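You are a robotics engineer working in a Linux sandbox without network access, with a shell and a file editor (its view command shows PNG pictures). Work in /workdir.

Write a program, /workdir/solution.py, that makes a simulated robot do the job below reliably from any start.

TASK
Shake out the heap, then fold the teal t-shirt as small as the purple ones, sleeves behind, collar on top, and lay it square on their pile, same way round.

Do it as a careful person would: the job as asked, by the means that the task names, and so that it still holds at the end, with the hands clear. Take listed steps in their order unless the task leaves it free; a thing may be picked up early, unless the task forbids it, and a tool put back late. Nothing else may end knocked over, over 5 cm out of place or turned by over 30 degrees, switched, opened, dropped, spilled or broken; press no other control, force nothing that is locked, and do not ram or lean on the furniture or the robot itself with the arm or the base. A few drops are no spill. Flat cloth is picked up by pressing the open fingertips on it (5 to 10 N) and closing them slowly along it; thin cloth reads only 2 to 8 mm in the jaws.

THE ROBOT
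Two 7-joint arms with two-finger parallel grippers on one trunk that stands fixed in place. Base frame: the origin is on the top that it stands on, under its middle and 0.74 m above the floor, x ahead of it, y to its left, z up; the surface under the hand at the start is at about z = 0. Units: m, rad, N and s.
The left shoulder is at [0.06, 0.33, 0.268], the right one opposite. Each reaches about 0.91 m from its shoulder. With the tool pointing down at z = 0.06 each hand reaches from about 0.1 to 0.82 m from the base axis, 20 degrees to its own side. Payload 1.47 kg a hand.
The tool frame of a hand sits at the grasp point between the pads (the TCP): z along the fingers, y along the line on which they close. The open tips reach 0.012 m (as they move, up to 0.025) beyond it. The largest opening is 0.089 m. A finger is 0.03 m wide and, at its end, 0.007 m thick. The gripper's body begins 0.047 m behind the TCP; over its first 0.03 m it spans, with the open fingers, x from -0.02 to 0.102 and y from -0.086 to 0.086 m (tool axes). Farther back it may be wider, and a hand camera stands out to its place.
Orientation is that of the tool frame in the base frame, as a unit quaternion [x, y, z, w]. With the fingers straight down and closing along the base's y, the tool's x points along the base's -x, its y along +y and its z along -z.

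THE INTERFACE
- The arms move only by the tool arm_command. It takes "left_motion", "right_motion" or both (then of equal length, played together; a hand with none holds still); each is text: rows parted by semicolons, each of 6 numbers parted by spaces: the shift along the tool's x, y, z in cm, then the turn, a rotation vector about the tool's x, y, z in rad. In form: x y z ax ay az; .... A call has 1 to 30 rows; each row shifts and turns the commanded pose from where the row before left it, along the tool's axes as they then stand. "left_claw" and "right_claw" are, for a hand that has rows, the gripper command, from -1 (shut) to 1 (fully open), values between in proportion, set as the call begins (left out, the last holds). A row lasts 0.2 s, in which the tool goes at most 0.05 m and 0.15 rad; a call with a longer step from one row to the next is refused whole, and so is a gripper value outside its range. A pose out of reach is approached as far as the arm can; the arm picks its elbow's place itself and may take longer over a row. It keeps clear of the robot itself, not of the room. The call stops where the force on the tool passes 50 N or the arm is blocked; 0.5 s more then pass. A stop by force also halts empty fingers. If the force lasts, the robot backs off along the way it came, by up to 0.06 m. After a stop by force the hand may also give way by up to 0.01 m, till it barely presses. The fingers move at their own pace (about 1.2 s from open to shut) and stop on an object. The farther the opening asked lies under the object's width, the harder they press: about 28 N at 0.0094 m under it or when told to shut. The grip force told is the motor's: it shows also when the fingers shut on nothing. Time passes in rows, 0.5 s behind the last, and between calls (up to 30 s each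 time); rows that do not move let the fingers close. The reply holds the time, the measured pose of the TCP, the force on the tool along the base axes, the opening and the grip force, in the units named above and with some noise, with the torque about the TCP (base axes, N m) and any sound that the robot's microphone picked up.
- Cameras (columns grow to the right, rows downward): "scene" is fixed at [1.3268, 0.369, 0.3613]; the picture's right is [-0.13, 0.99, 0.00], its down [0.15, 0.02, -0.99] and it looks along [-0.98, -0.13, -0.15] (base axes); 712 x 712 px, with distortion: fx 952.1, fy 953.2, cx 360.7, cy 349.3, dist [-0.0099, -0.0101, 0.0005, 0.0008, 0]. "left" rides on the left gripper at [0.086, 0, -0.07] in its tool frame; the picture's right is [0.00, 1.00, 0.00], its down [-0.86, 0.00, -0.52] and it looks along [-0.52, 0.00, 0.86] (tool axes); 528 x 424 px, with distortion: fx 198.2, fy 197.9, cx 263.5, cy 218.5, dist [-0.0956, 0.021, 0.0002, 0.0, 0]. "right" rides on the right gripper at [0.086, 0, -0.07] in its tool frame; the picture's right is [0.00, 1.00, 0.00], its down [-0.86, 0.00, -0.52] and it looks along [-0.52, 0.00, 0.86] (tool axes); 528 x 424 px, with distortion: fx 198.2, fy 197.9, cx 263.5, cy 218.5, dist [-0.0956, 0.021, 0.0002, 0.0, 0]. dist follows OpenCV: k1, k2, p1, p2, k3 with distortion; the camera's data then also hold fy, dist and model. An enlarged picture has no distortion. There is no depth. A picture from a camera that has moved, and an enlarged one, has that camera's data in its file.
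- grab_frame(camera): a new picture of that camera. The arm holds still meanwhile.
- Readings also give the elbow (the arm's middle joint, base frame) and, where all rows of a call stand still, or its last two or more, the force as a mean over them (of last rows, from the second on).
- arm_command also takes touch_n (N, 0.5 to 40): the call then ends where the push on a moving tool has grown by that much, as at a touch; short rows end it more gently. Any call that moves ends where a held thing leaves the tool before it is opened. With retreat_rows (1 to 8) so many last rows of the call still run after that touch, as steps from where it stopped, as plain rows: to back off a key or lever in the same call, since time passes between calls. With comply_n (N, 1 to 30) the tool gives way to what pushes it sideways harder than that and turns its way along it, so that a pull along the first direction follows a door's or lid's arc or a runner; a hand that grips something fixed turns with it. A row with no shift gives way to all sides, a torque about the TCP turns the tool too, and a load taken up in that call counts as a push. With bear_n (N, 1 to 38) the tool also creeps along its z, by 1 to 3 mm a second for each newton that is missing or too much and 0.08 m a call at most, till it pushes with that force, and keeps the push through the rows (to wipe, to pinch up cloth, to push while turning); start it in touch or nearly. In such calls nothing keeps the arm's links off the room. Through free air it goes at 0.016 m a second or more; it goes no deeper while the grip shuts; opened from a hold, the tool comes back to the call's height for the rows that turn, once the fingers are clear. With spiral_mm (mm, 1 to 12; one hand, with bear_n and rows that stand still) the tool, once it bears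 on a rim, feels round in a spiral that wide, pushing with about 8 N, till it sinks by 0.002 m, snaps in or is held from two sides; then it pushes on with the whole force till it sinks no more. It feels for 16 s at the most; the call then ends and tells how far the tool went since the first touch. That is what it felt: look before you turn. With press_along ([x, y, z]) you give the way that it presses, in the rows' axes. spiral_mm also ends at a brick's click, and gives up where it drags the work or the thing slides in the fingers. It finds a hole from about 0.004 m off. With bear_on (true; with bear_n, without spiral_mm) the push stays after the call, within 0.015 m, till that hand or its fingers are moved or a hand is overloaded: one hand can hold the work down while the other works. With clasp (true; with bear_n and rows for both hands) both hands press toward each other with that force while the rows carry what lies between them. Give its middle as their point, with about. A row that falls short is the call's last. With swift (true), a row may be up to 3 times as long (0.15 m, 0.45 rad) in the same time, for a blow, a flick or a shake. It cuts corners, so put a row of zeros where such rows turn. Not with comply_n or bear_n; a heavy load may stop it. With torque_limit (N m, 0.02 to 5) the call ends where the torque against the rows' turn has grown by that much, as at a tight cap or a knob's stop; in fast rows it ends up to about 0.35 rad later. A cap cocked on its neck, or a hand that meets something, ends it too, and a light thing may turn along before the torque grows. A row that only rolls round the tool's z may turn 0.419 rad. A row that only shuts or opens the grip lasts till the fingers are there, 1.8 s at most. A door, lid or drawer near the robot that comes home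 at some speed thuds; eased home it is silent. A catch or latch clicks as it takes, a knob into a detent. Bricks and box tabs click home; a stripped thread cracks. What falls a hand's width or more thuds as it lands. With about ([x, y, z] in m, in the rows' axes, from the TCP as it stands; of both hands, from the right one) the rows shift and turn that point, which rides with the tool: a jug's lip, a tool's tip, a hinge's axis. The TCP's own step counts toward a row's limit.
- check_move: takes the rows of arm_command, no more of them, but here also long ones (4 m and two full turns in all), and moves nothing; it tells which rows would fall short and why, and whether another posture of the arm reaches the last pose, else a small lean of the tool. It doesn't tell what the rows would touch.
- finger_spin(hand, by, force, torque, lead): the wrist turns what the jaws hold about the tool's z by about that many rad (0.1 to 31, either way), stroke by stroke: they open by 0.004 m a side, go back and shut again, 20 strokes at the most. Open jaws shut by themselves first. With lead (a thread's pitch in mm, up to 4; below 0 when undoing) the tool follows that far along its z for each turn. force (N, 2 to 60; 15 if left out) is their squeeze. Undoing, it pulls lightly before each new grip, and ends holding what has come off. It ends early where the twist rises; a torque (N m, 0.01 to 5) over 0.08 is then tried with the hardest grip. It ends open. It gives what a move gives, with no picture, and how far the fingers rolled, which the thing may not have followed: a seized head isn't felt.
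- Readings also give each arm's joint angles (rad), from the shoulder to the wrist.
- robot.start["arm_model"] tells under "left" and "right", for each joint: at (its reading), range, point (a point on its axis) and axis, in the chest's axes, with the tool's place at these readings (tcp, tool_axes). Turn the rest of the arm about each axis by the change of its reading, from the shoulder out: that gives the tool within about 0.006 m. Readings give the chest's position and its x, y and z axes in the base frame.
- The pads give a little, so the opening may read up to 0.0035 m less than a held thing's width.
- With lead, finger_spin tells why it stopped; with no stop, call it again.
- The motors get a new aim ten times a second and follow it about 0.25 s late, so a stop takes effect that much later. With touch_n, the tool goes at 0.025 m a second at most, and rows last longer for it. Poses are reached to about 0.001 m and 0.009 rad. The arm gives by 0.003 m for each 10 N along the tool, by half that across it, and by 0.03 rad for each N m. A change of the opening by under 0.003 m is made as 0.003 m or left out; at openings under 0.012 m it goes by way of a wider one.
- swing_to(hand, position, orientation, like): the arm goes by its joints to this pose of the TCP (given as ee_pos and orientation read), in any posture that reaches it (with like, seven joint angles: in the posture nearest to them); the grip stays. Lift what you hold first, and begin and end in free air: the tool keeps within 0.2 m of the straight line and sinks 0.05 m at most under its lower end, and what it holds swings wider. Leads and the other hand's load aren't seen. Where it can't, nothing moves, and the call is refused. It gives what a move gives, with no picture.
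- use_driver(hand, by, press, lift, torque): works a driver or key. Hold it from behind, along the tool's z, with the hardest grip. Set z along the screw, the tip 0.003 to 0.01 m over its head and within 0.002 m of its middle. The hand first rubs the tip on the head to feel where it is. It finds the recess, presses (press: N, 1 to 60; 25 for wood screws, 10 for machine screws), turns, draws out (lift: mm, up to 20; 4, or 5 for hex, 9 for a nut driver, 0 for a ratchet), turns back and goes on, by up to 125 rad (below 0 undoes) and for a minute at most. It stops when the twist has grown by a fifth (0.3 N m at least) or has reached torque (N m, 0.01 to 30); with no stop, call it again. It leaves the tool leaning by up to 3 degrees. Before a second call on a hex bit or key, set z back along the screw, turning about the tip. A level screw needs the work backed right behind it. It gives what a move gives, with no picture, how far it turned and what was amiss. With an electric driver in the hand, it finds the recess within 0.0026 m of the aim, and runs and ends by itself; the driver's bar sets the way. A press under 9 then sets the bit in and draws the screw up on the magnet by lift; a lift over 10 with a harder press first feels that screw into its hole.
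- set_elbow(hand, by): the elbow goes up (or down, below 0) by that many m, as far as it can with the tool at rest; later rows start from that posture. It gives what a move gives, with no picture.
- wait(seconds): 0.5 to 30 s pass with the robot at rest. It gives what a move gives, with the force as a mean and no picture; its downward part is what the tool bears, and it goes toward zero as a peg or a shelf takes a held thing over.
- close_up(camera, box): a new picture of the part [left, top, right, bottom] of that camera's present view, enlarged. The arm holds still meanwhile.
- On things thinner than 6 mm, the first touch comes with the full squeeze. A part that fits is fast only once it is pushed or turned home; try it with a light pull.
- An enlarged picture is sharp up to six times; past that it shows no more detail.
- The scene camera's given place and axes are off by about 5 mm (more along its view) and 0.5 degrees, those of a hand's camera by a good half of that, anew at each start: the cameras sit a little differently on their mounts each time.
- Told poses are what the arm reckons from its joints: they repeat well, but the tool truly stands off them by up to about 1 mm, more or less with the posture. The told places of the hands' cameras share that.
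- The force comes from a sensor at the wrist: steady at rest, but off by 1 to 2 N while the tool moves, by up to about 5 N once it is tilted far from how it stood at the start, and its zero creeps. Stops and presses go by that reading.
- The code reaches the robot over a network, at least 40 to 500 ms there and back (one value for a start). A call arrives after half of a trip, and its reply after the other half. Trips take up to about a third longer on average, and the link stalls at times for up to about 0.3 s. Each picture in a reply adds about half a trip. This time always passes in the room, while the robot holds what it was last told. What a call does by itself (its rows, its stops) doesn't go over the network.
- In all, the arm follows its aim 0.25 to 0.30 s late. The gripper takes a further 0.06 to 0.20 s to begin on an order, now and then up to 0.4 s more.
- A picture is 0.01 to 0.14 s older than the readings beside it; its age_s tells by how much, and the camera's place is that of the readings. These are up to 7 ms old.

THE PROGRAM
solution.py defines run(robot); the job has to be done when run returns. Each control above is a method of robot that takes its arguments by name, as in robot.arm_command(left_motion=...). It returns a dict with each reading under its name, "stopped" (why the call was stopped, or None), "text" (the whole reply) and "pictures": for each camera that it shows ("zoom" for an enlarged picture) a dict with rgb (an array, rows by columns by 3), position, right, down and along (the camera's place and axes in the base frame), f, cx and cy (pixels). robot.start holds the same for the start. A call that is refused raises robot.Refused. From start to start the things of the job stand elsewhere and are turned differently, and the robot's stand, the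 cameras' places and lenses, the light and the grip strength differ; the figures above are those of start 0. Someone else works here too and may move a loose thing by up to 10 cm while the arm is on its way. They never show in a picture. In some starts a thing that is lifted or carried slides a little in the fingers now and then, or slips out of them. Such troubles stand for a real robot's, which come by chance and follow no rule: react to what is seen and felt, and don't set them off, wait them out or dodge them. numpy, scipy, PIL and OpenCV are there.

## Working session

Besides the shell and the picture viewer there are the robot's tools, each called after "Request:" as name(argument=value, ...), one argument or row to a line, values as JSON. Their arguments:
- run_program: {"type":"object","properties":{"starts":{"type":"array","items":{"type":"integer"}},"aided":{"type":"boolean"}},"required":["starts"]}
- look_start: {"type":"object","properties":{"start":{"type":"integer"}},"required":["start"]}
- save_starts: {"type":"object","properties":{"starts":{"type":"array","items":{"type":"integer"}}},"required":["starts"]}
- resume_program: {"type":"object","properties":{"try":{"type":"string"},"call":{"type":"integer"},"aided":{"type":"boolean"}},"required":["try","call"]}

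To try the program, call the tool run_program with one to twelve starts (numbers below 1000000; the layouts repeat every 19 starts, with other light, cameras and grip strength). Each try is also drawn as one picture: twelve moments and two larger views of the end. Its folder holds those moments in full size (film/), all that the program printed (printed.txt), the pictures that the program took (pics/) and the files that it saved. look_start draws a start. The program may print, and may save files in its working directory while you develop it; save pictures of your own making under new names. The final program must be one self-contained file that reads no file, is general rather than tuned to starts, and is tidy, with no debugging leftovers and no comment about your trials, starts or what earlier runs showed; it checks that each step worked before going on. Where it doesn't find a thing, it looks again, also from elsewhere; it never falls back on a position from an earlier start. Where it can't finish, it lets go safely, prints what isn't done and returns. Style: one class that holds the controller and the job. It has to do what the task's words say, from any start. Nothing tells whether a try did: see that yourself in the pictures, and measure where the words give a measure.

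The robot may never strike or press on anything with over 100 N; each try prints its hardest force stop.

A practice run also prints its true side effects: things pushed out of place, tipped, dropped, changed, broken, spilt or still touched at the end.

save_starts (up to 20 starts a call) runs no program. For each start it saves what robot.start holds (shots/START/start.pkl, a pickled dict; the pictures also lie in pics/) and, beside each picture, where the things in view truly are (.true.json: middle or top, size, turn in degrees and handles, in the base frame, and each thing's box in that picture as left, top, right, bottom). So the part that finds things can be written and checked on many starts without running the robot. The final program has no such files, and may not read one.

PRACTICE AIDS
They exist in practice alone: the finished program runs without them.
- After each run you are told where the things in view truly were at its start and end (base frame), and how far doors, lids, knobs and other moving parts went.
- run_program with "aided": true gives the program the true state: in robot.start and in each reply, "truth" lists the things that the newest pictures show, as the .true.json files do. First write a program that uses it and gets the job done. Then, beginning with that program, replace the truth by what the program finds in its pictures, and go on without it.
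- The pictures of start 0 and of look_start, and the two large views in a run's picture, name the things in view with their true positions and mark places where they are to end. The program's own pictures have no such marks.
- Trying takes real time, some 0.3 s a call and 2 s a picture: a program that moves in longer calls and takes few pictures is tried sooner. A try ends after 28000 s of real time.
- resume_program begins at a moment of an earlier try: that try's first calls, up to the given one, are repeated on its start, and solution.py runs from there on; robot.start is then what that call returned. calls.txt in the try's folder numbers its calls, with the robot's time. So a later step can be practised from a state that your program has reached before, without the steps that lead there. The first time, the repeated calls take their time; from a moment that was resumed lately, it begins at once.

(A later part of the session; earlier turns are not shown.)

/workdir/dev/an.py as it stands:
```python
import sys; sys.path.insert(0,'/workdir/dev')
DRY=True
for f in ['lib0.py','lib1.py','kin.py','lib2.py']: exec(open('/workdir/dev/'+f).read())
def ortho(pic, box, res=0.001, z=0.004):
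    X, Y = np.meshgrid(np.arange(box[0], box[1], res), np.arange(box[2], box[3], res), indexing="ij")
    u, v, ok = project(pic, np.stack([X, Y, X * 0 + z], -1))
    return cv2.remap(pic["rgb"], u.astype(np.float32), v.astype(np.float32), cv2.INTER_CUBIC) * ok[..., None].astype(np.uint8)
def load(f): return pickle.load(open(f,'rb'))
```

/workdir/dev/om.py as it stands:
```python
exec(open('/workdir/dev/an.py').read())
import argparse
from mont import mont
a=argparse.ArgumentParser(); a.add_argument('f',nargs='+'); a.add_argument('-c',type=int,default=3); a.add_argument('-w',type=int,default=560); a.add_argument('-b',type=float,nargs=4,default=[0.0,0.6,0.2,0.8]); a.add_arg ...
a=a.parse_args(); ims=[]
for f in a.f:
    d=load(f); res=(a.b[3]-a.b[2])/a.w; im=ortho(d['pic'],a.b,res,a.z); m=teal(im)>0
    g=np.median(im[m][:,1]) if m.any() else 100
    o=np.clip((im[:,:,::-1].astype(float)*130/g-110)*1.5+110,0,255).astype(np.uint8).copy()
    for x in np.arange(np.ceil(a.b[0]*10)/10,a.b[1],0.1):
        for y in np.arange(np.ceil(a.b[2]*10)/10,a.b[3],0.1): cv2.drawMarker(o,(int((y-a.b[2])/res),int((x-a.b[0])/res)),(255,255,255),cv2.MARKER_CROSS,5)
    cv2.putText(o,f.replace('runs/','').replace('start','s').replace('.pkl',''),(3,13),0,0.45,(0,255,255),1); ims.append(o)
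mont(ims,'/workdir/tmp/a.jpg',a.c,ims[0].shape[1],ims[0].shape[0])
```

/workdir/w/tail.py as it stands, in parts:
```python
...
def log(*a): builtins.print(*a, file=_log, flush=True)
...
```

Request:
run_program(
  starts=[0,1,2,3,4,5,6,8],
  aided=true,
)

```text
start 0: the program ran to its end; ended at 164 s after 79 calls; force stops 1, the hardest at 50 N; side effects: none; picture: runs/016_start0/film.png
truly, at the start (base frame, m): teal painting t-shirt middle [0.326, 0.416, 0.032], its own corners (two of the hem, then the upper outer ends) [[0.259, 0.417, 0.002], [0.313, 0.42, 0.001], [0.369, 0.322, 0.001], [0.268, 0.497, 0.001]], the middle of its top edge [0.421, 0.394, 0.002], 21% lying open; folded purple t-shirt middle [0.32, 0.047, 0.04], turned 95.0 degrees; folded purple t-shirt middle [0.308, 0.04, 0.019], turned 92.0 degrees; t-shirt board middle [0.315, 0.042, 0.005], turned 93.0 degrees
truly, at the end (base frame, m): teal painting t-shirt middle [0.337, 0.48, 0.003], its own corners (two of the hem, then the upper outer ends) [[0.325, 0.752, 0.009], [0.071, 0.554, 0.01], [0.209, 0.265, 0.019], [0.585, 0.526, -0.034]], the middle of its top edge [0.438, 0.318, 0.002], 93% lying open; folded purple t-shirt middle [0.32, 0.047, 0.04], turned 95.0 degrees; folded purple t-shirt middle [0.308, 0.04, 0.019], turned 92.0 degrees; t-shirt board middle [0.315, 0.042, 0.005], turned 93.0 degrees; yellow duster middle [0.132, 0.924, 0.02], its own corners [[0.075, 0.893, 0.001], [0.036, 0.97, 0.001], [0.129, 0.898, 0.047], [0.19, 0.85, 0.001]], 21% lying open; studded wheel disc middle [0.039, 0.605, -0.305], turned 90.0 degrees; axle stand middle [0.075, 0.41, -0.274], turned 90.0 degrees; solid tyre middle [0.06, 0.185, -0.31], turned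 90.0 degrees; wheel board middle [0.115, 0.41, -0.317], turned 90.0 degrees

start 1: the program ran to its end; ended at 233 s after 112 calls; force stops 0; side effects: none; picture: runs/016_start1/film.png
truly, at the start (base frame, m): teal painting t-shirt middle [0.329, 0.399, 0.032], its own corners (two of the hem, then the upper outer ends) [[0.314, 0.361, 0.001], [0.312, 0.413, 0.001], [0.32, 0.515, 0.003], [0.391, 0.36, 0.001]], the middle of its top edge [0.326, 0.434, 0.05], 19% lying open; folded purple t-shirt middle [0.316, -0.002, 0.04], turned 99.0 degrees; folded purple t-shirt middle [0.304, -0.013, 0.019], turned 97.0 degrees; t-shirt board middle [0.311, -0.007, 0.005], turned 98.0 degrees
truly, at the end (base frame, m): teal painting t-shirt middle [0.317, 0.492, 0.004], its own corners (two of the hem, then the upper outer ends) [[0.291, 0.761, 0.004], [0.077, 0.564, 0.025], [0.207, 0.271, 0.014], [0.577, 0.552, -0.005]], the middle of its top edge [0.428, 0.333, 0.002], 92% lying open; folded purple t-shirt middle [0.316, -0.002, 0.04], turned 99.0 degrees; folded purple t-shirt middle [0.304, -0.013, 0.019], turned 97.0 degrees; t-shirt board middle [0.311, -0.007, 0.005], turned 98.0 degrees

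start 2: the program ran to its end; ended at 144 s after 70 calls; force stops 0; side effects: pressed on wally- with the arm or base; picture: runs/016_start2/film.png
truly, at the start (base frame, m): teal painting t-shirt middle [0.324, 0.404, 0.032], its own corners (two of the hem, then the upper outer ends) [[0.391, 0.403, 0.002], [0.337, 0.4, 0.001], [0.282, 0.498, 0.001], [0.382, 0.323, 0.001]], the middle of its top edge [0.229, 0.426, 0.002], 20% lying open; folded purple t-shirt middle [0.353, 0.086, 0.04], turned 100.0 degrees; folded purple t-shirt middle [0.342, 0.074, 0.019], turned 97.0 degrees; t-shirt board middle [0.349, 0.081, 0.005], turned 99.0 degrees
truly, at the end (base frame, m): teal painting t-shirt middle [0.319, 0.479, 0.003], its own corners (two of the hem, then the upper outer ends) [[0.071, 0.562, 0.013], [0.297, 0.739, 0.002], [0.58, 0.538, -0.017], [0.188, 0.274, 0.009]], the middle of its top edge [0.434, 0.321, 0.002], 97% lying open; folded purple t-shirt middle [0.353, 0.086, 0.04], turned 100.0 degrees; folded purple t-shirt middle [0.342, 0.074, 0.019], turned 97.0 degrees; t-shirt board middle [0.349, 0.081, 0.005], turned 99.0 degrees

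start 3: the program ran to its end; ended at 183 s after 78 calls; force stops 0; side effects: pressed on wally- with the arm or base; picture: runs/016_start3/film.png
truly, at the start (base frame, m): teal painting t-shirt middle [0.324, 0.404, 0.032], its own corners (two of the hem, then the upper outer ends) [[0.391, 0.403, 0.002], [0.337, 0.4, 0.001], [0.281, 0.498, 0.001], [0.382, 0.323, 0.001]], the middle of its top edge [0.229, 0.426, 0.002], 20% lying open; folded purple t-shirt middle [0.305, 0.047, 0.04], turned 87.0 degrees; folded purple t-shirt middle [0.295, 0.046, 0.019], turned 85.0 degrees; t-shirt board middle [0.299, 0.042, 0.005], turned 86.0 degrees
truly, at the end (base frame, m): teal painting t-shirt middle [0.34, 0.479, 0.003], its own corners (two of the hem, then the upper outer ends) [[0.075, 0.549, 0.011], [0.317, 0.738, 0.006], [0.583, 0.54, -0.04], [0.21, 0.29, 0.009]], the middle of its top edge [0.454, 0.347, 0.002], 89% lying open; folded purple t-shirt middle [0.305, 0.047, 0.04], turned 87.0 degrees; folded purple t-shirt middle [0.295, 0.046, 0.019], turned 85.0 degrees; t-shirt board middle [0.299, 0.042, 0.005], turned 86.0 degrees

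start 4: the program ran to its end; ended at 130 s after 71 calls; force stops 0; side effects: none; picture: runs/016_start4/film.png
truly, at the start (base frame, m): teal painting t-shirt middle [0.329, 0.399, 0.032], its own corners (two of the hem, then the upper outer ends) [[0.314, 0.361, 0.001], [0.312, 0.413, 0.001], [0.32, 0.515, 0.003], [0.391, 0.36, 0.001]], the middle of its top edge [0.326, 0.434, 0.05], 19% lying open; folded purple t-shirt middle [0.342, 0.052, 0.04], turned 110.0 degrees; folded purple t-shirt middle [0.334, 0.043, 0.019], turned 108.0 degrees; t-shirt board middle [0.339, 0.046, 0.005], turned 109.0 degrees
truly, at the end (base frame, m): teal painting t-shirt middle [0.357, 0.409, 0.009], its own corners (two of the hem, then the upper outer ends) [[0.489, 0.598, 0.004], [0.167, 0.596, 0.007], [0.217, 0.268, 0.021], [0.538, 0.255, 0.001]], the middle of its top edge [0.418, 0.289, 0.002], 69% lying open; folded purple t-shirt middle [0.342, 0.052, 0.04], turned 110.0 degrees; folded purple t-shirt middle [0.334, 0.043, 0.019], turned 108.0 degrees; t-shirt board middle [0.339, 0.046, 0.005], turned 109.0 degrees

start 5: the program ran to its end; ended at 82 s after 36 calls; force stops 0; side effects: none; picture: runs/016_start5/film.png
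truly, at the start (base frame, m): teal painting t-shirt middle [0.321, 0.421, 0.032], its own corners (two of the hem, then the upper outer ends) [[0.336, 0.459, 0.001], [0.338, 0.407, 0.001], [0.33, 0.305, 0.003], [0.259, 0.46, 0.001]], the middle of its top edge [0.324, 0.386, 0.05], 20% lying open; folded purple t-shirt middle [0.314, 0.029, 0.04], turned 68.0 degrees; folded purple t-shirt middle [0.305, 0.025, 0.019], turned 65.0 degrees; t-shirt board middle [0.308, 0.026, 0.005], turned 67.0 degrees
truly, at the end (base frame, m): teal painting t-shirt middle [0.206, 0.516, 0.008], its own corners (two of the hem, then the upper outer ends) [[0.432, 0.555, 0.008], [0.329, 0.667, 0.002], [0.208, 0.624, 0.009], [0.146, 0.361, 0.023]], the middle of its top edge [0.15, 0.409, 0.002], 59% lying open; folded purple t-shirt middle [0.314, 0.029, 0.04], turned 68.0 degrees; folded purple t-shirt middle [0.305, 0.025, 0.019], turned 65.0 degrees; t-shirt board middle [0.308, 0.026, 0.005], turned 67.0 degrees; yellow duster middle [0.132, 0.924, 0.02], its own corners [[0.075, 0.893, 0.001], [0.036, 0.97, 0.001], [0.128, 0.898, 0.047], [0.19, 0.85, 0.001]], 21% lying open

start 6: the program ran to its end; ended at 101 s after 63 calls; force stops 0; side effects: none; picture: runs/016_start6/film.png
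truly, at the start (base frame, m): teal painting t-shirt middle [0.329, 0.399, 0.032], its own corners (two of the hem, then the upper outer ends) [[0.314, 0.361, 0.001], [0.312, 0.413, 0.001], [0.32, 0.515, 0.003], [0.391, 0.36, 0.001]], the middle of its top edge [0.326, 0.434, 0.05], 19% lying open; folded purple t-shirt middle [0.363, 0.068, 0.04], turned 73.0 degrees; folded purple t-shirt middle [0.354, 0.067, 0.019], turned 71.0 degrees; t-shirt board middle [0.357, 0.065, 0.005], turned 72.0 degrees
truly, at the end (base frame, m): teal painting t-shirt middle [0.296, 0.37, 0.009], its own corners (two of the hem, then the upper outer ends) [[0.288, 0.626, 0.002], [0.537, 0.453, 0.013], [0.363, 0.196, 0.009], [0.097, 0.325, 0.02]], the middle of its top edge [0.273, 0.266, 0.045], 70% lying open; folded purple t-shirt middle [0.363, 0.068, 0.04], turned 73.0 degrees; folded purple t-shirt middle [0.354, 0.067, 0.019], turned 71.0 degrees; t-shirt board middle [0.357, 0.065, 0.005], turned 72.0 degrees

start 8: the program ran to its end; ended at 158 s after 73 calls; force stops 0; side effects: none; picture: runs/016_start8/film.png
truly, at the start (base frame, m): teal painting t-shirt middle [0.329, 0.399, 0.032], its own corners (two of the hem, then the upper outer ends) [[0.314, 0.361, 0.001], [0.312, 0.413, 0.001], [0.32, 0.515, 0.003], [0.391, 0.36, 0.001]], the middle of its top edge [0.326, 0.434, 0.05], 19% lying open; folded purple t-shirt middle [0.34, 0.01, 0.04], turned 96.0 degrees; folded purple t-shirt middle [0.329, 0.001, 0.019], turned 94.0 degrees; t-shirt board middle [0.336, 0.005, 0.005], turned 95.0 degrees
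truly, at the end (base frame, m): teal painting t-shirt middle [0.318, 0.493, 0.004], its own corners (two of the hem, then the upper outer ends) [[0.056, 0.569, 0.017], [0.291, 0.748, 0.002], [0.581, 0.557, -0.012], [0.187, 0.288, 0.007]], the middle of its top edge [0.436, 0.335, 0.002], 95% lying open; folded purple t-shirt middle [0.34, 0.01, 0.04], turned 96.0 degrees; folded purple t-shirt middle [0.329, 0.001, 0.019], turned 94.0 degrees; t-shirt board middle [0.336, 0.005, 0.005], turned 95.0 degrees; yellow duster middle [0.132, 0.924, 0.02], its own corners [[0.075, 0.893, 0.001], [0.036, 0.97, 0.001], [0.129, 0.898, 0.047], [0.19, 0.85, 0.001]], 21% lying open
```

```bash
cd /workdir; cat > w/lg.sh <<'EOF'
#!/bin/bash
# summary of a run's logs
for d in runs/$1_start*; do echo "=== $d"; grep -v '^  #' $d/log.txt | grep -v '^> pinch' | grep -v '^> open_further' | cut -c1-${2:-190}; done
EOF
chmod +x w/lg.sh; w/lg.sh 016
```

```text
=== runs/016_start0
= fit_flat Fit(O=(0.648,0.505) th=176 n=0 off=1.000 sc=0.439)
= fit_creased Fit(O=(0.327,0.416) th=0 n=0 off=1.000 sc=0.000)
> drag [[(0.243,0.495) (0.916,-0.402)]] 
= fit_flat Fit(O=(0.493,0.339) th=103 n=0 off=1.000 sc=0.544)
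= fit_creased Fit(O=(0.338,0.316) th=106 n=90 off=0.000 sc=0.740)
> spread [{1:[(0.362,0.295) (-0.029,1.000)] 0:[(0.348,0.747) (0.047,-0.999)]} 0.442 (0.225,0.260) 1.658] 
= fit_flat Fit(O=(0.370,0.277) th=96 n=0 off=1.000 sc=0.714)
= fit_creased Fit(O=(0.506,0.452) th=178 n=7 off=0.093 sc=0.942)
> spread [{1:[(0.224,0.245) (0.230,0.973)] 0:[(0.497,0.291) (-0.670,0.743)]} 0.300 (0.205,0.285) 1.990] 
  STOPPED stopped in row 15 (left hand): the force on the tool passed its limit at 50 N (the readings are from after the stop); the commanded pose is now the measured one
! spread failed: stopped in row 15 (left hand): the force on the tool passed its limit at 50 N (the readings are from after the stop); the commanded pose is now the measured one
! open_further failed: stopped in row 15 (left hand): the force on the tool passed its limit at 50 N (the readings are from after the stop); the commanded pose is now the measured one
> recover [] 
= fit_flat Fit(O=(0.489,0.541) th=-123 n=0 off=1.000 sc=0.481)
= fit_creased Fit(O=(0.393,0.670) th=-125 n=-90 off=-0.002 sc=0.757)
> drag [[(0.481,0.561) (-0.869,-0.495)]] 
= fit_flat Fit(O=(0.305,0.553) th=10 n=0 off=1.000 sc=0.533)
= fit_creased Fit(O=(0.347,0.328) th=102 n=90 off=0.000 sc=0.652)
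> spread [{1:[(0.358,0.305) (0.113,0.994)] 0:[(0.399,0.735) (-0.036,-0.999)]} 0.421 (0.225,0.260) 1.658] 
= fit_flat Fit(O=(0.361,0.351) th=117 n=0 off=1.000 sc=0.616)
= fit_creased Fit(O=(0.413,0.613) th=-155 n=-20 off=0.027 sc=0.956)
> spread [{1:[(0.227,0.243) (0.067,0.998)] 0:[(0.471,0.470) (-0.937,0.350)]} 0.300 (0.205,0.285) 1.990] 
! spread failed: the right hand did not get there
! open_further failed: the right hand did not get there
> recover [] 
! recover failed: the left hand did not get there
Traceback (most recent call last):
  File "solution.py", line 609, in run
    if self.step():
       ~~~~~~~~~^^
  File "solution.py", line 603, in step
    self.open_further(plan)
    ~~~~~~~~~~~~~~~~~^^^^^^
  File "solution.py", line 659, in g
    try: r = f(self, *a, **k)
             ~^^^^^^^^^^^^^^^
  File "solution.py", line 453, in open_further
    return self.spread_by_side(tip, hem)
           ~~~~~~~~~~~~~~~~~~~^^^^^^^^^^
  File "solution.py", line 443, in spread_by_side
    self.spread({AID: tip, MAIN: hem}, 0.3, 0.205 + 0.285j, deg(114))
    ~~~~~~~~~~~^^^^^^^^^^^^^^^^^^^^^^^^^^^^^^^^^^^^^^^^^^^^^^^^^^^^^^
  File "solution.py", line 659, in g
    try: r = f(self, *a, **k)
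             ~^^^^^^^^^^^^^^^
  File "solution.py", line 433, in spread
    self.release({AID: -0.02 * cis(angle), MAIN: 0.02 * cis(angle)})
    ~~~~~~~~~~~~^^^^^^^^^^^^^^^^^^^^^^^^^^^^^^^^^^^^^^^^^^^^^^^^^^^^
  File "solution.py", line 195, in release
    self.move({h: p._replace(xy=p.xy + outward[h], z=p.z + 0.004) for h, p in poses.items()},
    ~~~~~~~~~^^^^^^^^^^^^^^^^^^^^^^^^^^^^^^^^^^^^^^^^^^^^^^^^^^^^^^^^^^^^^^^^^^^^^^^^^^^^^^^^
  File "solution.py", line 153, in move
    raise RuntimeError(f"the {self.name(h)} hand did not get there")
RuntimeError: the right hand did not get there

During handling of the above exception, another exception occurred:

Traceback (most recent call last):
  File "solution.py", line 670, in run
    f = ShirtFolder(Spy(robot)); main(f)
                                 ~~~~^^^
  File "solution.py", line 667, in main
    def main(f): f.run()
                 ~~~~~^^
  File "solution.py", line 612, in run
    self.recover()
    ~~~~~~~~~~~~^^
  File "solution.py", line 659, in g
    try: r = f(self, *a, **k)
             ~^^^^^^^^^^^^^^^
  File "solution.py", line 576, in recover
    self.move({h: pose._replace(z=max(pose.z, 0.16))}, opening=0.03)
    ~~~~~~~~~^^^^^^^^^^^^^^^^^^^^^^^^^^^^^^^^^^^^^^^^^^^^^^^^^^^^^^^
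  File "solution.py", line 153, in move
    raise RuntimeError(f"the {self.name(h)} hand did not get there")
RuntimeError: the left hand did not get there

=== runs/016_start1
= fit_flat Fit(O=(0.273,0.716) th=-104 n=0 off=1.000 sc=0.397)
= fit_creased Fit(O=(0.298,0.514) th=-34 n=88 off=0.002 sc=0.575)
> drag [[(0.317,0.511) (-0.352,-0.936)]] 
= fit_flat Fit(O=(0.252,0.377) th=45 n=0 off=1.000 sc=0.519)
= fit_creased Fit(O=(0.485,0.661) th=-145 n=-30 off=0.003 sc=0.746)
> spread [{1:[(0.360,0.283) (-0.047,0.999)] 0:[(0.348,0.759) (0.210,-0.978)]} 0.466 (0.225,0.260) 1.658] 
= fit_flat Fit(O=(0.183,0.316) th=52 n=0 off=1.000 sc=0.653)
= fit_creased Fit(O=(0.100,0.633) th=-40 n=-131 off=0.063 sc=0.929)
> drag [[(0.494,0.620) (-0.758,-0.653)]] 
= fit_flat Fit(O=(0.241,0.389) th=49 n=0 off=1.000 sc=0.466)
= fit_creased Fit(O=(0.369,0.337) th=72 n=-90 off=0.000 sc=0.717)
> spread [{1:[(0.358,0.293) (-0.158,0.988)] 0:[(0.405,0.767) (-0.034,-0.999)]} 0.466 (0.225,0.260) 1.658] 
= fit_flat Fit(O=(0.516,0.491) th=-180 n=0 off=1.000 sc=0.784)
= fit_creased Fit(O=(0.514,0.490) th=-179 n=3 off=0.113 sc=0.944)
> spread [{1:[(0.213,0.257) (0.088,0.996)] 0:[(0.512,0.330) (-0.663,0.748)]} 0.300 (0.205,0.285) 1.990] 
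= fit_flat Fit(O=(0.177,0.644) th=-49 n=0 off=1.000 sc=0.907)
= fit_creased Fit(O=(0.180,0.644) th=-50 n=-35 off=0.184 sc=0.943)
> drag [[(0.543,0.570) (-0.801,-0.599)]] 
= fit_flat Fit(O=(0.257,0.380) th=48 n=0 off=1.000 sc=0.498)
= fit_creased Fit(O=(0.314,0.336) th=98 n=90 off=-0.000 sc=0.739)
> spread [{1:[(0.366,0.297) (-0.089,0.996)] 0:[(0.305,0.763) (0.116,-0.993)]} 0.460 (0.225,0.260) 1.658] 
= fit_flat Fit(O=(0.204,0.290) th=55 n=0 off=1.000 sc=0.678)
= fit_creased Fit(O=(0.106,0.600) th=-36 n=-138 off=0.073 sc=0.928)
> spread [{1:[(0.237,0.237) (0.061,0.998)] 0:[(0.505,0.612) (-0.728,-0.685)]} 0.465 (0.225,0.260) 1.710] 
= fit_flat Fit(O=(0.497,0.529) th=-172 n=0 off=1.000 sc=0.770)
= fit_creased Fit(O=(0.495,0.529) th=-172 n=0 off=0.105 sc=0.954)
> spread [{1:[(0.219,0.245) (0.315,0.949)] 0:[(0.510,0.376) (-0.792,0.610)]} 0.300 (0.205,0.285) 1.990] 
=== runs/016_start2
= fit_flat Fit(O=(0.315,0.077) th=79 n=0 off=1.000 sc=0.383)
= fit_creased Fit(O=(0.307,0.533) th=-48 n=90 off=0.000 sc=0.595)
> drag [[(0.407,0.330) (-0.731,0.682)]] 
= fit_flat Fit(O=(0.261,0.379) th=39 n=0 off=1.000 sc=0.528)
= fit_creased Fit(O=(0.492,0.699) th=-103 n=90 off=-0.000 sc=0.773)
> spread [{1:[(0.336,0.292) (0.365,0.931)] 0:[(0.441,0.735) (-0.461,-0.887)]} 0.446 (0.225,0.260) 1.658] 
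= fit_flat Fit(O=(0.340,0.265) th=101 n=0 off=1.000 sc=0.607)
= fit_creased Fit(O=(0.082,0.607) th=-37 n=-137 off=0.049 sc=0.905)
> spread [{1:[(0.294,0.277) (-0.362,0.932)] 0:[(0.482,0.615) (-0.724,-0.690)]} 0.465 (0.225,0.260) 1.710] 
= fit_flat Fit(O=(0.515,0.565) th=-171 n=0 off=1.000 sc=0.819)
= fit_creased Fit(O=(0.514,0.564) th=-171 n=-6 off=0.137 sc=0.915)
> spread [{1:[(0.207,0.309) (0.183,0.983)] 0:[(0.539,0.411) (-0.826,0.564)]} 0.300 (0.205,0.285) 1.990] 
= fit_flat Fit(O=(0.184,0.655) th=-52 n=0 off=1.000 sc=0.947)
> fold_side [plan Fit(O=(0.184,0.655) th=-52 n=0 off=1.000 sc=0.947) -1 {1:0.290 0:0.020} {1:-1.745 0:0}] 
  STOPPED stopped in row 5 (left hand): the arm was blocked (upper arm on something outside); the commanded pose is now the measured one
! pinch failed: stopped in row 5 (left hand): the arm was blocked (upper arm on something outside); the commanded pose is now the measured one
! fold_side failed: stopped in row 5 (left hand): the arm was blocked (upper arm on something outside); the commanded pose is now the measured one
> recover [] 
  STOPPED stopped (left hand): the arm was blocked (upper arm on something outside); the commanded pose is now the measured one
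> recover [] 
  STOPPED stopped (left hand): the arm was blocked (upper arm on something outside); the commanded pose is now the measured one
> recover [] 
  STOPPED stopped (left hand): the arm was blocked (upper arm on something outside); the commanded pose is now the measured one
> recover [] 
  STOPPED stopped (left hand): the arm was blocked; the commanded pose is now the measured one
> recover [] 
=== runs/016_start3
= fit_flat Fit(O=(0.414,0.097) th=102 n=0 off=1.000 sc=0.378)
= fit_creased Fit(O=(0.311,0.536) th=-49 n=91 off=0.000 sc=0.602)
> drag [[(0.409,0.329) (-0.730,0.683)]] 
= fit_flat Fit(O=(0.251,0.398) th=38 n=0 off=1.000 sc=0.509)
= fit_creased Fit(O=(0.492,0.698) th=-103 n=90 off=-0.000 sc=0.747)
> spread [{1:[(0.347,0.289) (0.151,0.988)] 0:[(0.443,0.735) (-0.446,-0.895)]} 0.446 (0.225,0.260) 1.658] 
= fit_flat Fit(O=(0.334,0.260) th=98 n=0 off=1.000 sc=0.609)
= fit_creased Fit(O=(0.086,0.606) th=-38 n=-138 off=0.052 sc=0.904)
> spread [{1:[(0.235,0.231) (-0.151,0.988)] 0:[(0.487,0.611) (-0.742,-0.670)]} 0.465 (0.225,0.260) 1.710] 
= fit_flat Fit(O=(0.504,0.508) th=-176 n=0 off=1.000 sc=0.757)
= fit_creased Fit(O=(0.503,0.504) th=-176 n=2 off=0.097 sc=0.963)
> spread [{1:[(0.225,0.247) (0.305,0.952)] 0:[(0.509,0.349) (-0.752,0.659)]} 0.300 (0.205,0.285) 1.990] 
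= fit_flat Fit(O=(0.200,0.649) th=-51 n=0 off=1.000 sc=0.882)
= fit_creased Fit(O=(0.201,0.646) th=-51 n=-25 off=0.161 sc=0.948)
> spread [{1:[(0.198,0.286) (0.909,0.417)] 0:[(0.075,0.551) (0.993,-0.116)]} 0.300 (0.205,0.285) 1.990] 
  STOPPED stopped in row 5 (left hand): the arm was blocked (forearm on something outside); the commanded pose is now the measured one
! pinch failed: stopped in row 5 (left hand): the arm was blocked (forearm on something outside); the commanded pose is now the measured one
! spread failed: stopped in row 5 (left hand): the arm was blocked (forearm on something outside); the commanded pose is now the measured one
! open_further failed: stopped in row 5 (left hand): the arm was blocked (forearm on something outside); the commanded pose is now the measured one
> recover [] 
= fit_flat Fit(O=(0.199,0.647) th=-50 n=0 off=1.000 sc=0.882)
= fit_creased Fit(O=(0.201,0.645) th=-51 n=-25 off=0.160 sc=0.948)
> spread [{1:[(0.202,0.283) (0.817,0.576)] 0:[(0.075,0.552) (0.993,-0.119)]} 0.300 (0.205,0.285) 1.990] 
  STOPPED stopped in row 5 (left hand): the arm was blocked (forearm on something outside); the commanded pose is now the measured one
! pinch failed: stopped in row 5 (left hand): the arm was blocked (forearm on something outside); the commanded pose is now the measured one
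! spread failed: stopped in row 5 (left hand): the arm was blocked (forearm on something outside); the commanded pose is now the measured one
! open_further failed: stopped in row 5 (left hand): the arm was blocked (forearm on something outside); the commanded pose is now the measured one
> recover [] 
  STOPPED stopped (left hand): the arm was blocked (forearm on something outside); the commanded pose is now the measured one
> recover [] 
= fit_flat Fit(O=(0.199,0.649) th=-51 n=0 off=1.000 sc=0.881)
= fit_creased Fit(O=(0.201,0.645) th=-51 n=-25 off=0.161 sc=0.948)
> spread [{1:[(0.203,0.280) (0.757,0.653)] 0:[(0.075,0.551) (0.994,-0.109)]} 0.300 (0.205,0.285) 1.990] 
  STOPPED stopped in row 6 (left hand): the arm was blocked; the commanded pose is now the measured one
! pinch failed: stopped in row 6 (left hand): the arm was blocked; the commanded pose is now the measured one
! spread failed: stopped in row 6 (left hand): the arm was blocked; the commanded pose is now the measured one
! open_further failed: stopped in row 6 (left hand): the arm was blocked; the commanded pose is now the measured one
> recover [] 
= fit_flat Fit(O=(0.199,0.649) th=-51 n=0 off=1.000 sc=0.883)
= fit_creased Fit(O=(0.201,0.646) th=-51 n=-25 off=0.161 sc=0.947)
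> spread [{1:[(0.203,0.279) (0.744,0.668)] 0:[(0.075,0.551) (0.994,-0.111)]} 0.300 (0.205,0.285) 1.990] 
  STOPPED stopped in row 6 (left hand): the arm was blocked; the commanded pose is now the measured one
! pinch failed: stopped in row 6 (left hand): the arm was blocked; the commanded pose is now the measured one
! spread failed: stopped in row 6 (left hand): the arm was blocked; the commanded pose is now the measured one
! open_further failed: stopped in row 6 (left hand): the arm was blocked; the commanded pose is now the measured one
> recover [] 
=== runs/016_start4
= fit_flat Fit(O=(0.362,0.067) th=73 n=0 off=1.000 sc=0.413)
= fit_creased Fit(O=(0.323,0.526) th=-46 n=95 off=0.006 sc=0.591)
> drag [[(0.324,0.509) (-0.335,-0.942)]] 
= fit_flat Fit(O=(0.252,0.389) th=39 n=0 off=1.000 sc=0.486)
= fit_creased Fit(O=(0.299,0.715) th=-86 n=-90 off=0.000 sc=0.708)
> spread [{1:[(0.359,0.275) (-0.083,0.997)] 0:[(0.384,0.737) (-0.090,-0.996)]} 0.452 (0.225,0.260) 1.658] 
= fit_flat Fit(O=(0.514,0.530) th=-171 n=0 off=1.000 sc=0.761)
= fit_creased Fit(O=(0.513,0.533) th=-170 n=-3 off=0.099 sc=0.959)
> spread [{1:[(0.225,0.247) (0.511,0.860)] 0:[(0.531,0.383) (-0.828,0.561)]} 0.300 (0.205,0.285) 1.990] 
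= fit_flat Fit(O=(0.189,0.643) th=-52 n=0 off=1.000 sc=0.910)
> turn_over [plan Fit(O=(0.189,0.643) th=-52 n=0 off=1.000 sc=0.910)] 
  REFUSED swing_to it found no way there; nothing moved
! turn_over failed: it found no way there; nothing moved
> recover [] 
= fit_flat Fit(O=(0.558,0.425) th=174 n=0 off=1.000 sc=0.681)
= fit_creased Fit(O=(0.202,0.416) th=11 n=2 off=0.086 sc=0.862)
! open_further failed: a corner of the shirt is not where it should be
> recover [] 
= fit_flat Fit(O=(0.556,0.428) th=176 n=0 off=1.000 sc=0.682)
= fit_creased Fit(O=(0.202,0.416) th=11 n=2 off=0.086 sc=0.862)
! open_further failed: a corner of the shirt is not where it should be
> recover [] 
= fit_flat Fit(O=(0.559,0.425) th=174 n=0 off=1.000 sc=0.682)
= fit_creased Fit(O=(0.202,0.415) th=11 n=1 off=0.087 sc=0.861)
! open_further failed: a corner of the shirt is not where it should be
> recover [] 
= fit_flat Fit(O=(0.558,0.425) th=174 n=0 off=1.000 sc=0.682)
= fit_creased Fit(O=(0.201,0.416) th=11 n=2 off=0.087 sc=0.863)
! open_further failed: a corner of the shirt is not where it should be
> recover [] 
= fit_flat Fit(O=(0.559,0.426) th=174 n=0 off=1.000 sc=0.682)
= fit_creased Fit(O=(0.201,0.416) th=11 n=3 off=0.089 sc=0.860)
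! open_further failed: a corner of the shirt is not where it should be
> recover [] 
=== runs/016_start5
= fit_flat Fit(O=(0.371,0.348) th=81 n=0 off=1.000 sc=0.383)
= fit_creased Fit(O=(0.362,0.300) th=151 n=89 off=-0.001 sc=0.535)
> drag [[(0.424,0.385) (-0.860,0.510)]] 
= fit_flat Fit(O=(0.423,0.693) th=-73 n=0 off=1.000 sc=0.546)
= fit_creased Fit(O=(0.467,0.293) th=90 n=-90 off=-0.000 sc=0.725)
> drag [[(0.369,0.675) (-0.074,-0.997)]] 
= fit_flat Fit(O=(0.468,0.318) th=120 n=0 off=1.000 sc=0.541)
= fit_creased Fit(O=(0.676,0.474) th=172 n=165 off=0.004 sc=0.868)
> spread [{1:[(0.357,0.283) (0.058,0.998)] 0:[(0.268,0.513) (0.994,0.111)]} 0.300 (0.205,0.285) 1.990] 
  STOPPED stopped in row 3 (left hand): the arm was blocked (arm near the other arm); the commanded pose is now the measured one
! spread failed: stopped in row 3 (left hand): the arm was blocked (arm near the other arm); the commanded pose is now the measured one
! open_further failed: stopped in row 3 (left hand): the arm was blocked (arm near the other arm); the commanded pose is now the measured one
> recover [] 
! recover failed: the left hand did not get there
Traceback (most recent call last):
  File "solution.py", line 609, in run
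    if self.step():
       ~~~~~~~~~^^
  File "solution.py", line 603, in step
    self.open_further(plan)
    ~~~~~~~~~~~~~~~~~^^^^^^
  File "solution.py", line 659, in g
    try: r = f(self, *a, **k)
             ~^^^^^^^^^^^^^^^
  File "solution.py", line 453, in open_further
    return self.spread_by_side(tip, hem)
           ~~~~~~~~~~~~~~~~~~~^^^^^^^^^^
  File "solution.py", line 443, in spread_by_side
    self.spread({AID: tip, MAIN: hem}, 0.3, 0.205 + 0.285j, deg(114))
    ~~~~~~~~~~~^^^^^^^^^^^^^^^^^^^^^^^^^^^^^^^^^^^^^^^^^^^^^^^^^^^^^^
  File "solution.py", line 659, in g
    try: r = f(self, *a, **k)
             ~^^^^^^^^^^^^^^^
  File "solution.py", line 433, in spread
    self.release({AID: -0.02 * cis(angle), MAIN: 0.02 * cis(angle)})
    ~~~~~~~~~~~~^^^^^^^^^^^^^^^^^^^^^^^^^^^^^^^^^^^^^^^^^^^^^^^^^^^^
  File "solution.py", line 195, in release
    self.move({h: p._replace(xy=p.xy + outward[h], z=p.z + 0.004) for h, p in poses.items()},
    ~~~~~~~~~^^^^^^^^^^^^^^^^^^^^^^^^^^^^^^^^^^^^^^^^^^^^^^^^^^^^^^^^^^^^^^^^^^^^^^^^^^^^^^^^
  File "solution.py", line 150, in move
    self.play(paths, opening, swift=pace > 0.045)
    ~~~~~~~~~^^^^^^^^^^^^^^^^^^^^^^^^^^^^^^^^^^^^
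  File "solution.py", line 132, in play
    self.call("arm_command", **arguments, **options)
    ~~~~~~~~~^^^^^^^^^^^^^^^^^^^^^^^^^^^^^^^^^^^^^^^
  File "solution.py", line 86, in call
    raise RuntimeError(self.reply["stopped"])
RuntimeError: stopped in row 3 (left hand): the arm was blocked (arm near the other arm); the commanded pose is now the measured one

During handling of the above exception, another exception occurred:

Traceback (most recent call last):
  File "solution.py", line 670, in run
    f = ShirtFolder(Spy(robot)); main(f)
                                 ~~~~^^^
  File "solution.py", line 667, in main
    def main(f): f.run()
                 ~~~~~^^
  File "solution.py", line 612, in run
    self.recover()
    ~~~~~~~~~~~~^^
  File "solution.py", line 659, in g
    try: r = f(self, *a, **k)
             ~^^^^^^^^^^^^^^^
  File "solution.py", line 576, in recover
    self.move({h: pose._replace(z=max(pose.z, 0.16))}, opening=0.03)
    ~~~~~~~~~^^^^^^^^^^^^^^^^^^^^^^^^^^^^^^^^^^^^^^^^^^^^^^^^^^^^^^^
  File "solution.py", line 153, in move
    raise RuntimeError(f"the {self.name(h)} hand did not get there")
RuntimeError: the left hand did not get there

=== runs/016_start6
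= fit_flat Fit(O=(0.594,0.248) th=175 n=0 off=1.000 sc=0.394)
= fit_creased Fit(O=(0.304,0.509) th=-39 n=87 off=-0.002 sc=0.590)
> drag [[(0.315,0.507) (-0.271,-0.963)]] 
= fit_flat Fit(O=(0.254,0.387) th=42 n=0 off=1.000 sc=0.526)
= fit_creased Fit(O=(0.331,0.315) th=95 n=90 off=0.001 sc=0.740)
> spread [{1:[(0.361,0.279) (0.044,0.999)] 0:[(0.354,0.773) (-0.055,-0.999)]} 0.480 (0.225,0.260) 1.658] 
= fit_flat Fit(O=(0.162,0.330) th=49 n=0 off=1.000 sc=0.627)
= fit_creased Fit(O=(0.086,0.629) th=-38 n=-135 off=0.049 sc=0.955)
> spread [{1:[(0.335,0.300) (-0.464,0.886)] 0:[(0.480,0.628) (-0.747,-0.665)]} 0.465 (0.225,0.260) 1.710] 
= fit_flat Fit(O=(0.415,0.565) th=-119 n=0 off=1.000 sc=0.708)
= fit_creased Fit(O=(0.444,0.324) th=145 n=4 off=0.086 sc=0.871)
! open_further failed: a corner of the shirt is not where it should be
> recover [] 
= fit_flat Fit(O=(0.427,0.578) th=-121 n=0 off=1.000 sc=0.708)
= fit_creased Fit(O=(0.446,0.322) th=145 n=4 off=0.088 sc=0.871)
! open_further failed: a corner of the shirt is not where it should be
> recover [] 
= fit_flat Fit(O=(0.427,0.578) th=-121 n=0 off=1.000 sc=0.707)
= fit_creased Fit(O=(0.446,0.322) th=145 n=4 off=0.088 sc=0.871)
! open_further failed: a corner of the shirt is not where it should be
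> recover [] 
= fit_flat Fit(O=(0.427,0.578) th=-121 n=0 off=1.000 sc=0.708)
= fit_creased Fit(O=(0.445,0.322) th=144 n=4 off=0.086 sc=0.871)
! open_further failed: a corner of the shirt is not where it should be
> recover [] 
= fit_flat Fit(O=(0.427,0.578) th=-121 n=0 off=1.000 sc=0.707)
= fit_creased Fit(O=(0.445,0.320) th=144 n=5 off=0.086 sc=0.870)
! open_further failed: a corner of the shirt is not where it should be
> recover [] 
= fit_flat Fit(O=(0.427,0.578) th=-121 n=0 off=1.000 sc=0.708)
= fit_creased Fit(O=(0.444,0.322) th=144 n=5 off=0.086 sc=0.870)
! open_further failed: a corner of the shirt is not where it should be
> recover [] 
=== runs/016_start8
= fit_flat Fit(O=(0.390,0.080) th=79 n=0 off=1.000 sc=0.405)
= fit_creased Fit(O=(0.296,0.512) th=-34 n=89 off=0.002 sc=0.572)
> drag [[(0.420,0.349) (-0.841,0.541)]] 
= fit_flat Fit(O=(0.329,0.698) th=-104 n=0 off=1.000 sc=0.516)
= fit_creased Fit(O=(0.288,0.291) th=91 n=90 off=0.000 sc=0.721)
> drag [[(0.349,0.711) (-0.051,-0.999)]] 
= fit_flat Fit(O=(0.501,0.337) th=124 n=0 off=1.000 sc=0.453)
= fit_creased Fit(O=(0.532,0.702) th=-111 n=90 off=-0.000 sc=0.813)
> spread [{1:[(0.343,0.291) (0.520,0.854)] 0:[(0.499,0.723) (-0.557,-0.830)]} 0.449 (0.225,0.260) 1.658] 
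= fit_flat Fit(O=(0.139,0.346) th=45 n=0 off=1.000 sc=0.578)
= fit_creased Fit(O=(0.343,0.330) th=126 n=60 off=0.015 sc=0.941)
> drag [[(0.359,0.713) (-0.769,-0.639)]] 
= fit_flat Fit(O=(0.252,0.403) th=42 n=0 off=1.000 sc=0.464)
= fit_creased Fit(O=(0.268,0.719) th=-81 n=-90 off=0.001 sc=0.712)
> spread [{1:[(0.358,0.289) (0.068,0.998)] 0:[(0.387,0.739) (-0.140,-0.990)]} 0.441 (0.225,0.260) 1.658] 
= fit_flat Fit(O=(0.366,0.334) th=106 n=0 off=1.000 sc=0.689)
= fit_creased Fit(O=(0.468,0.556) th=-169 n=-6 off=0.070 sc=0.971)
> spread [{1:[(0.218,0.255) (0.149,0.989)] 0:[(0.492,0.406) (-0.835,0.551)]} 0.300 (0.205,0.285) 1.990] 
! spread failed: the right hand did not get there
! open_further failed: the right hand did not get there
> recover [] 
! recover failed: the left hand did not get there
Traceback (most recent call last):
  File "solution.py", line 609, in run
    if self.step():
       ~~~~~~~~~^^
  File "solution.py", line 603, in step
    self.open_further(plan)
    ~~~~~~~~~~~~~~~~~^^^^^^
  File "solution.py", line 659, in g
    try: r = f(self, *a, **k)
             ~^^^^^^^^^^^^^^^
  File "solution.py", line 453, in open_further
    return self.spread_by_side(tip, hem)
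           ~~~~~~~~~~~~~~~~~~~^^^^^^^^^^
  File "solution.py", line 443, in spread_by_side
    self.spread({AID: tip, MAIN: hem}, 0.3, 0.205 + 0.285j, deg(114))
    ~~~~~~~~~~~^^^^^^^^^^^^^^^^^^^^^^^^^^^^^^^^^^^^^^^^^^^^^^^^^^^^^^
  File "solution.py", line 659, in g
    try: r = f(self, *a, **k)
             ~^^^^^^^^^^^^^^^
  File "solution.py", line 433, in spread
    self.release({AID: -0.02 * cis(angle), MAIN: 0.02 * cis(angle)})
    ~~~~~~~~~~~~^^^^^^^^^^^^^^^^^^^^^^^^^^^^^^^^^^^^^^^^^^^^^^^^^^^^
  File "solution.py", line 195, in release
    self.move({h: p._replace(xy=p.xy + outward[h], z=p.z + 0.004) for h, p in poses.items()},
    ~~~~~~~~~^^^^^^^^^^^^^^^^^^^^^^^^^^^^^^^^^^^^^^^^^^^^^^^^^^^^^^^^^^^^^^^^^^^^^^^^^^^^^^^^
  File "solution.py", line 153, in move
    raise RuntimeError(f"the {self.name(h)} hand did not get there")
RuntimeError: the right hand did not get there

During handling of the above exception, another exception occurred:

Traceback (most recent call last):
  File "solution.py", line 670, in run
    f = ShirtFolder(Spy(robot)); main(f)
                                 ~~~~^^^
  File "solution.py", line 667, in main
    def main(f): f.run()
                 ~~~~~^^
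  File "solution.py", line 612, in run
    self.recover()
    ~~~~~~~~~~~~^^
  File "solution.py", line 659, in g
    try: r = f(self, *a, **k)
             ~^^^^^^^^^^^^^^^
  File "solution.py", line 576, in recover
    self.move({h: pose._replace(z=max(pose.z, 0.16))}, opening=0.03)
    ~~~~~~~~~^^^^^^^^^^^^^^^^^^^^^^^^^^^^^^^^^^^^^^^^^^^^^^^^^^^^^^^
  File "solution.py", line 153, in move
    raise RuntimeError(f"the {self.name(h)} hand did not get there")
RuntimeError: the left hand did not get there
```

```bash
cd /workdir; sed -i 's/grep -v .^> open_further./& | grep -v "^    " | grep -v "^  File"/' w/lg.sh; cat w/lg.sh; python3 dev/om.py runs/016_start1/v_0[3-9].pkl runs/016_start2/v_0[3-5].pkl runs/016_start3/v_0[3-5].pkl runs/016_start4/v_0[3-5].pkl runs/016_start6/v_0[3-4].pkl runs/016_start5/v_03.pkl runs/016_start8/v_04.pkl -c 5 -w 380 -b 0 0.62 0.15 0.85
```

```text
#!/bin/bash
# summary of a run's logs
for d in runs/$1_start*; do echo "=== $d"; grep -v '^  #' $d/log.txt | grep -v '^> pinch' | grep -v '^> open_further' | grep -v "^    " | grep -v "^  File" | cut -c1-${2:-190}; done
```

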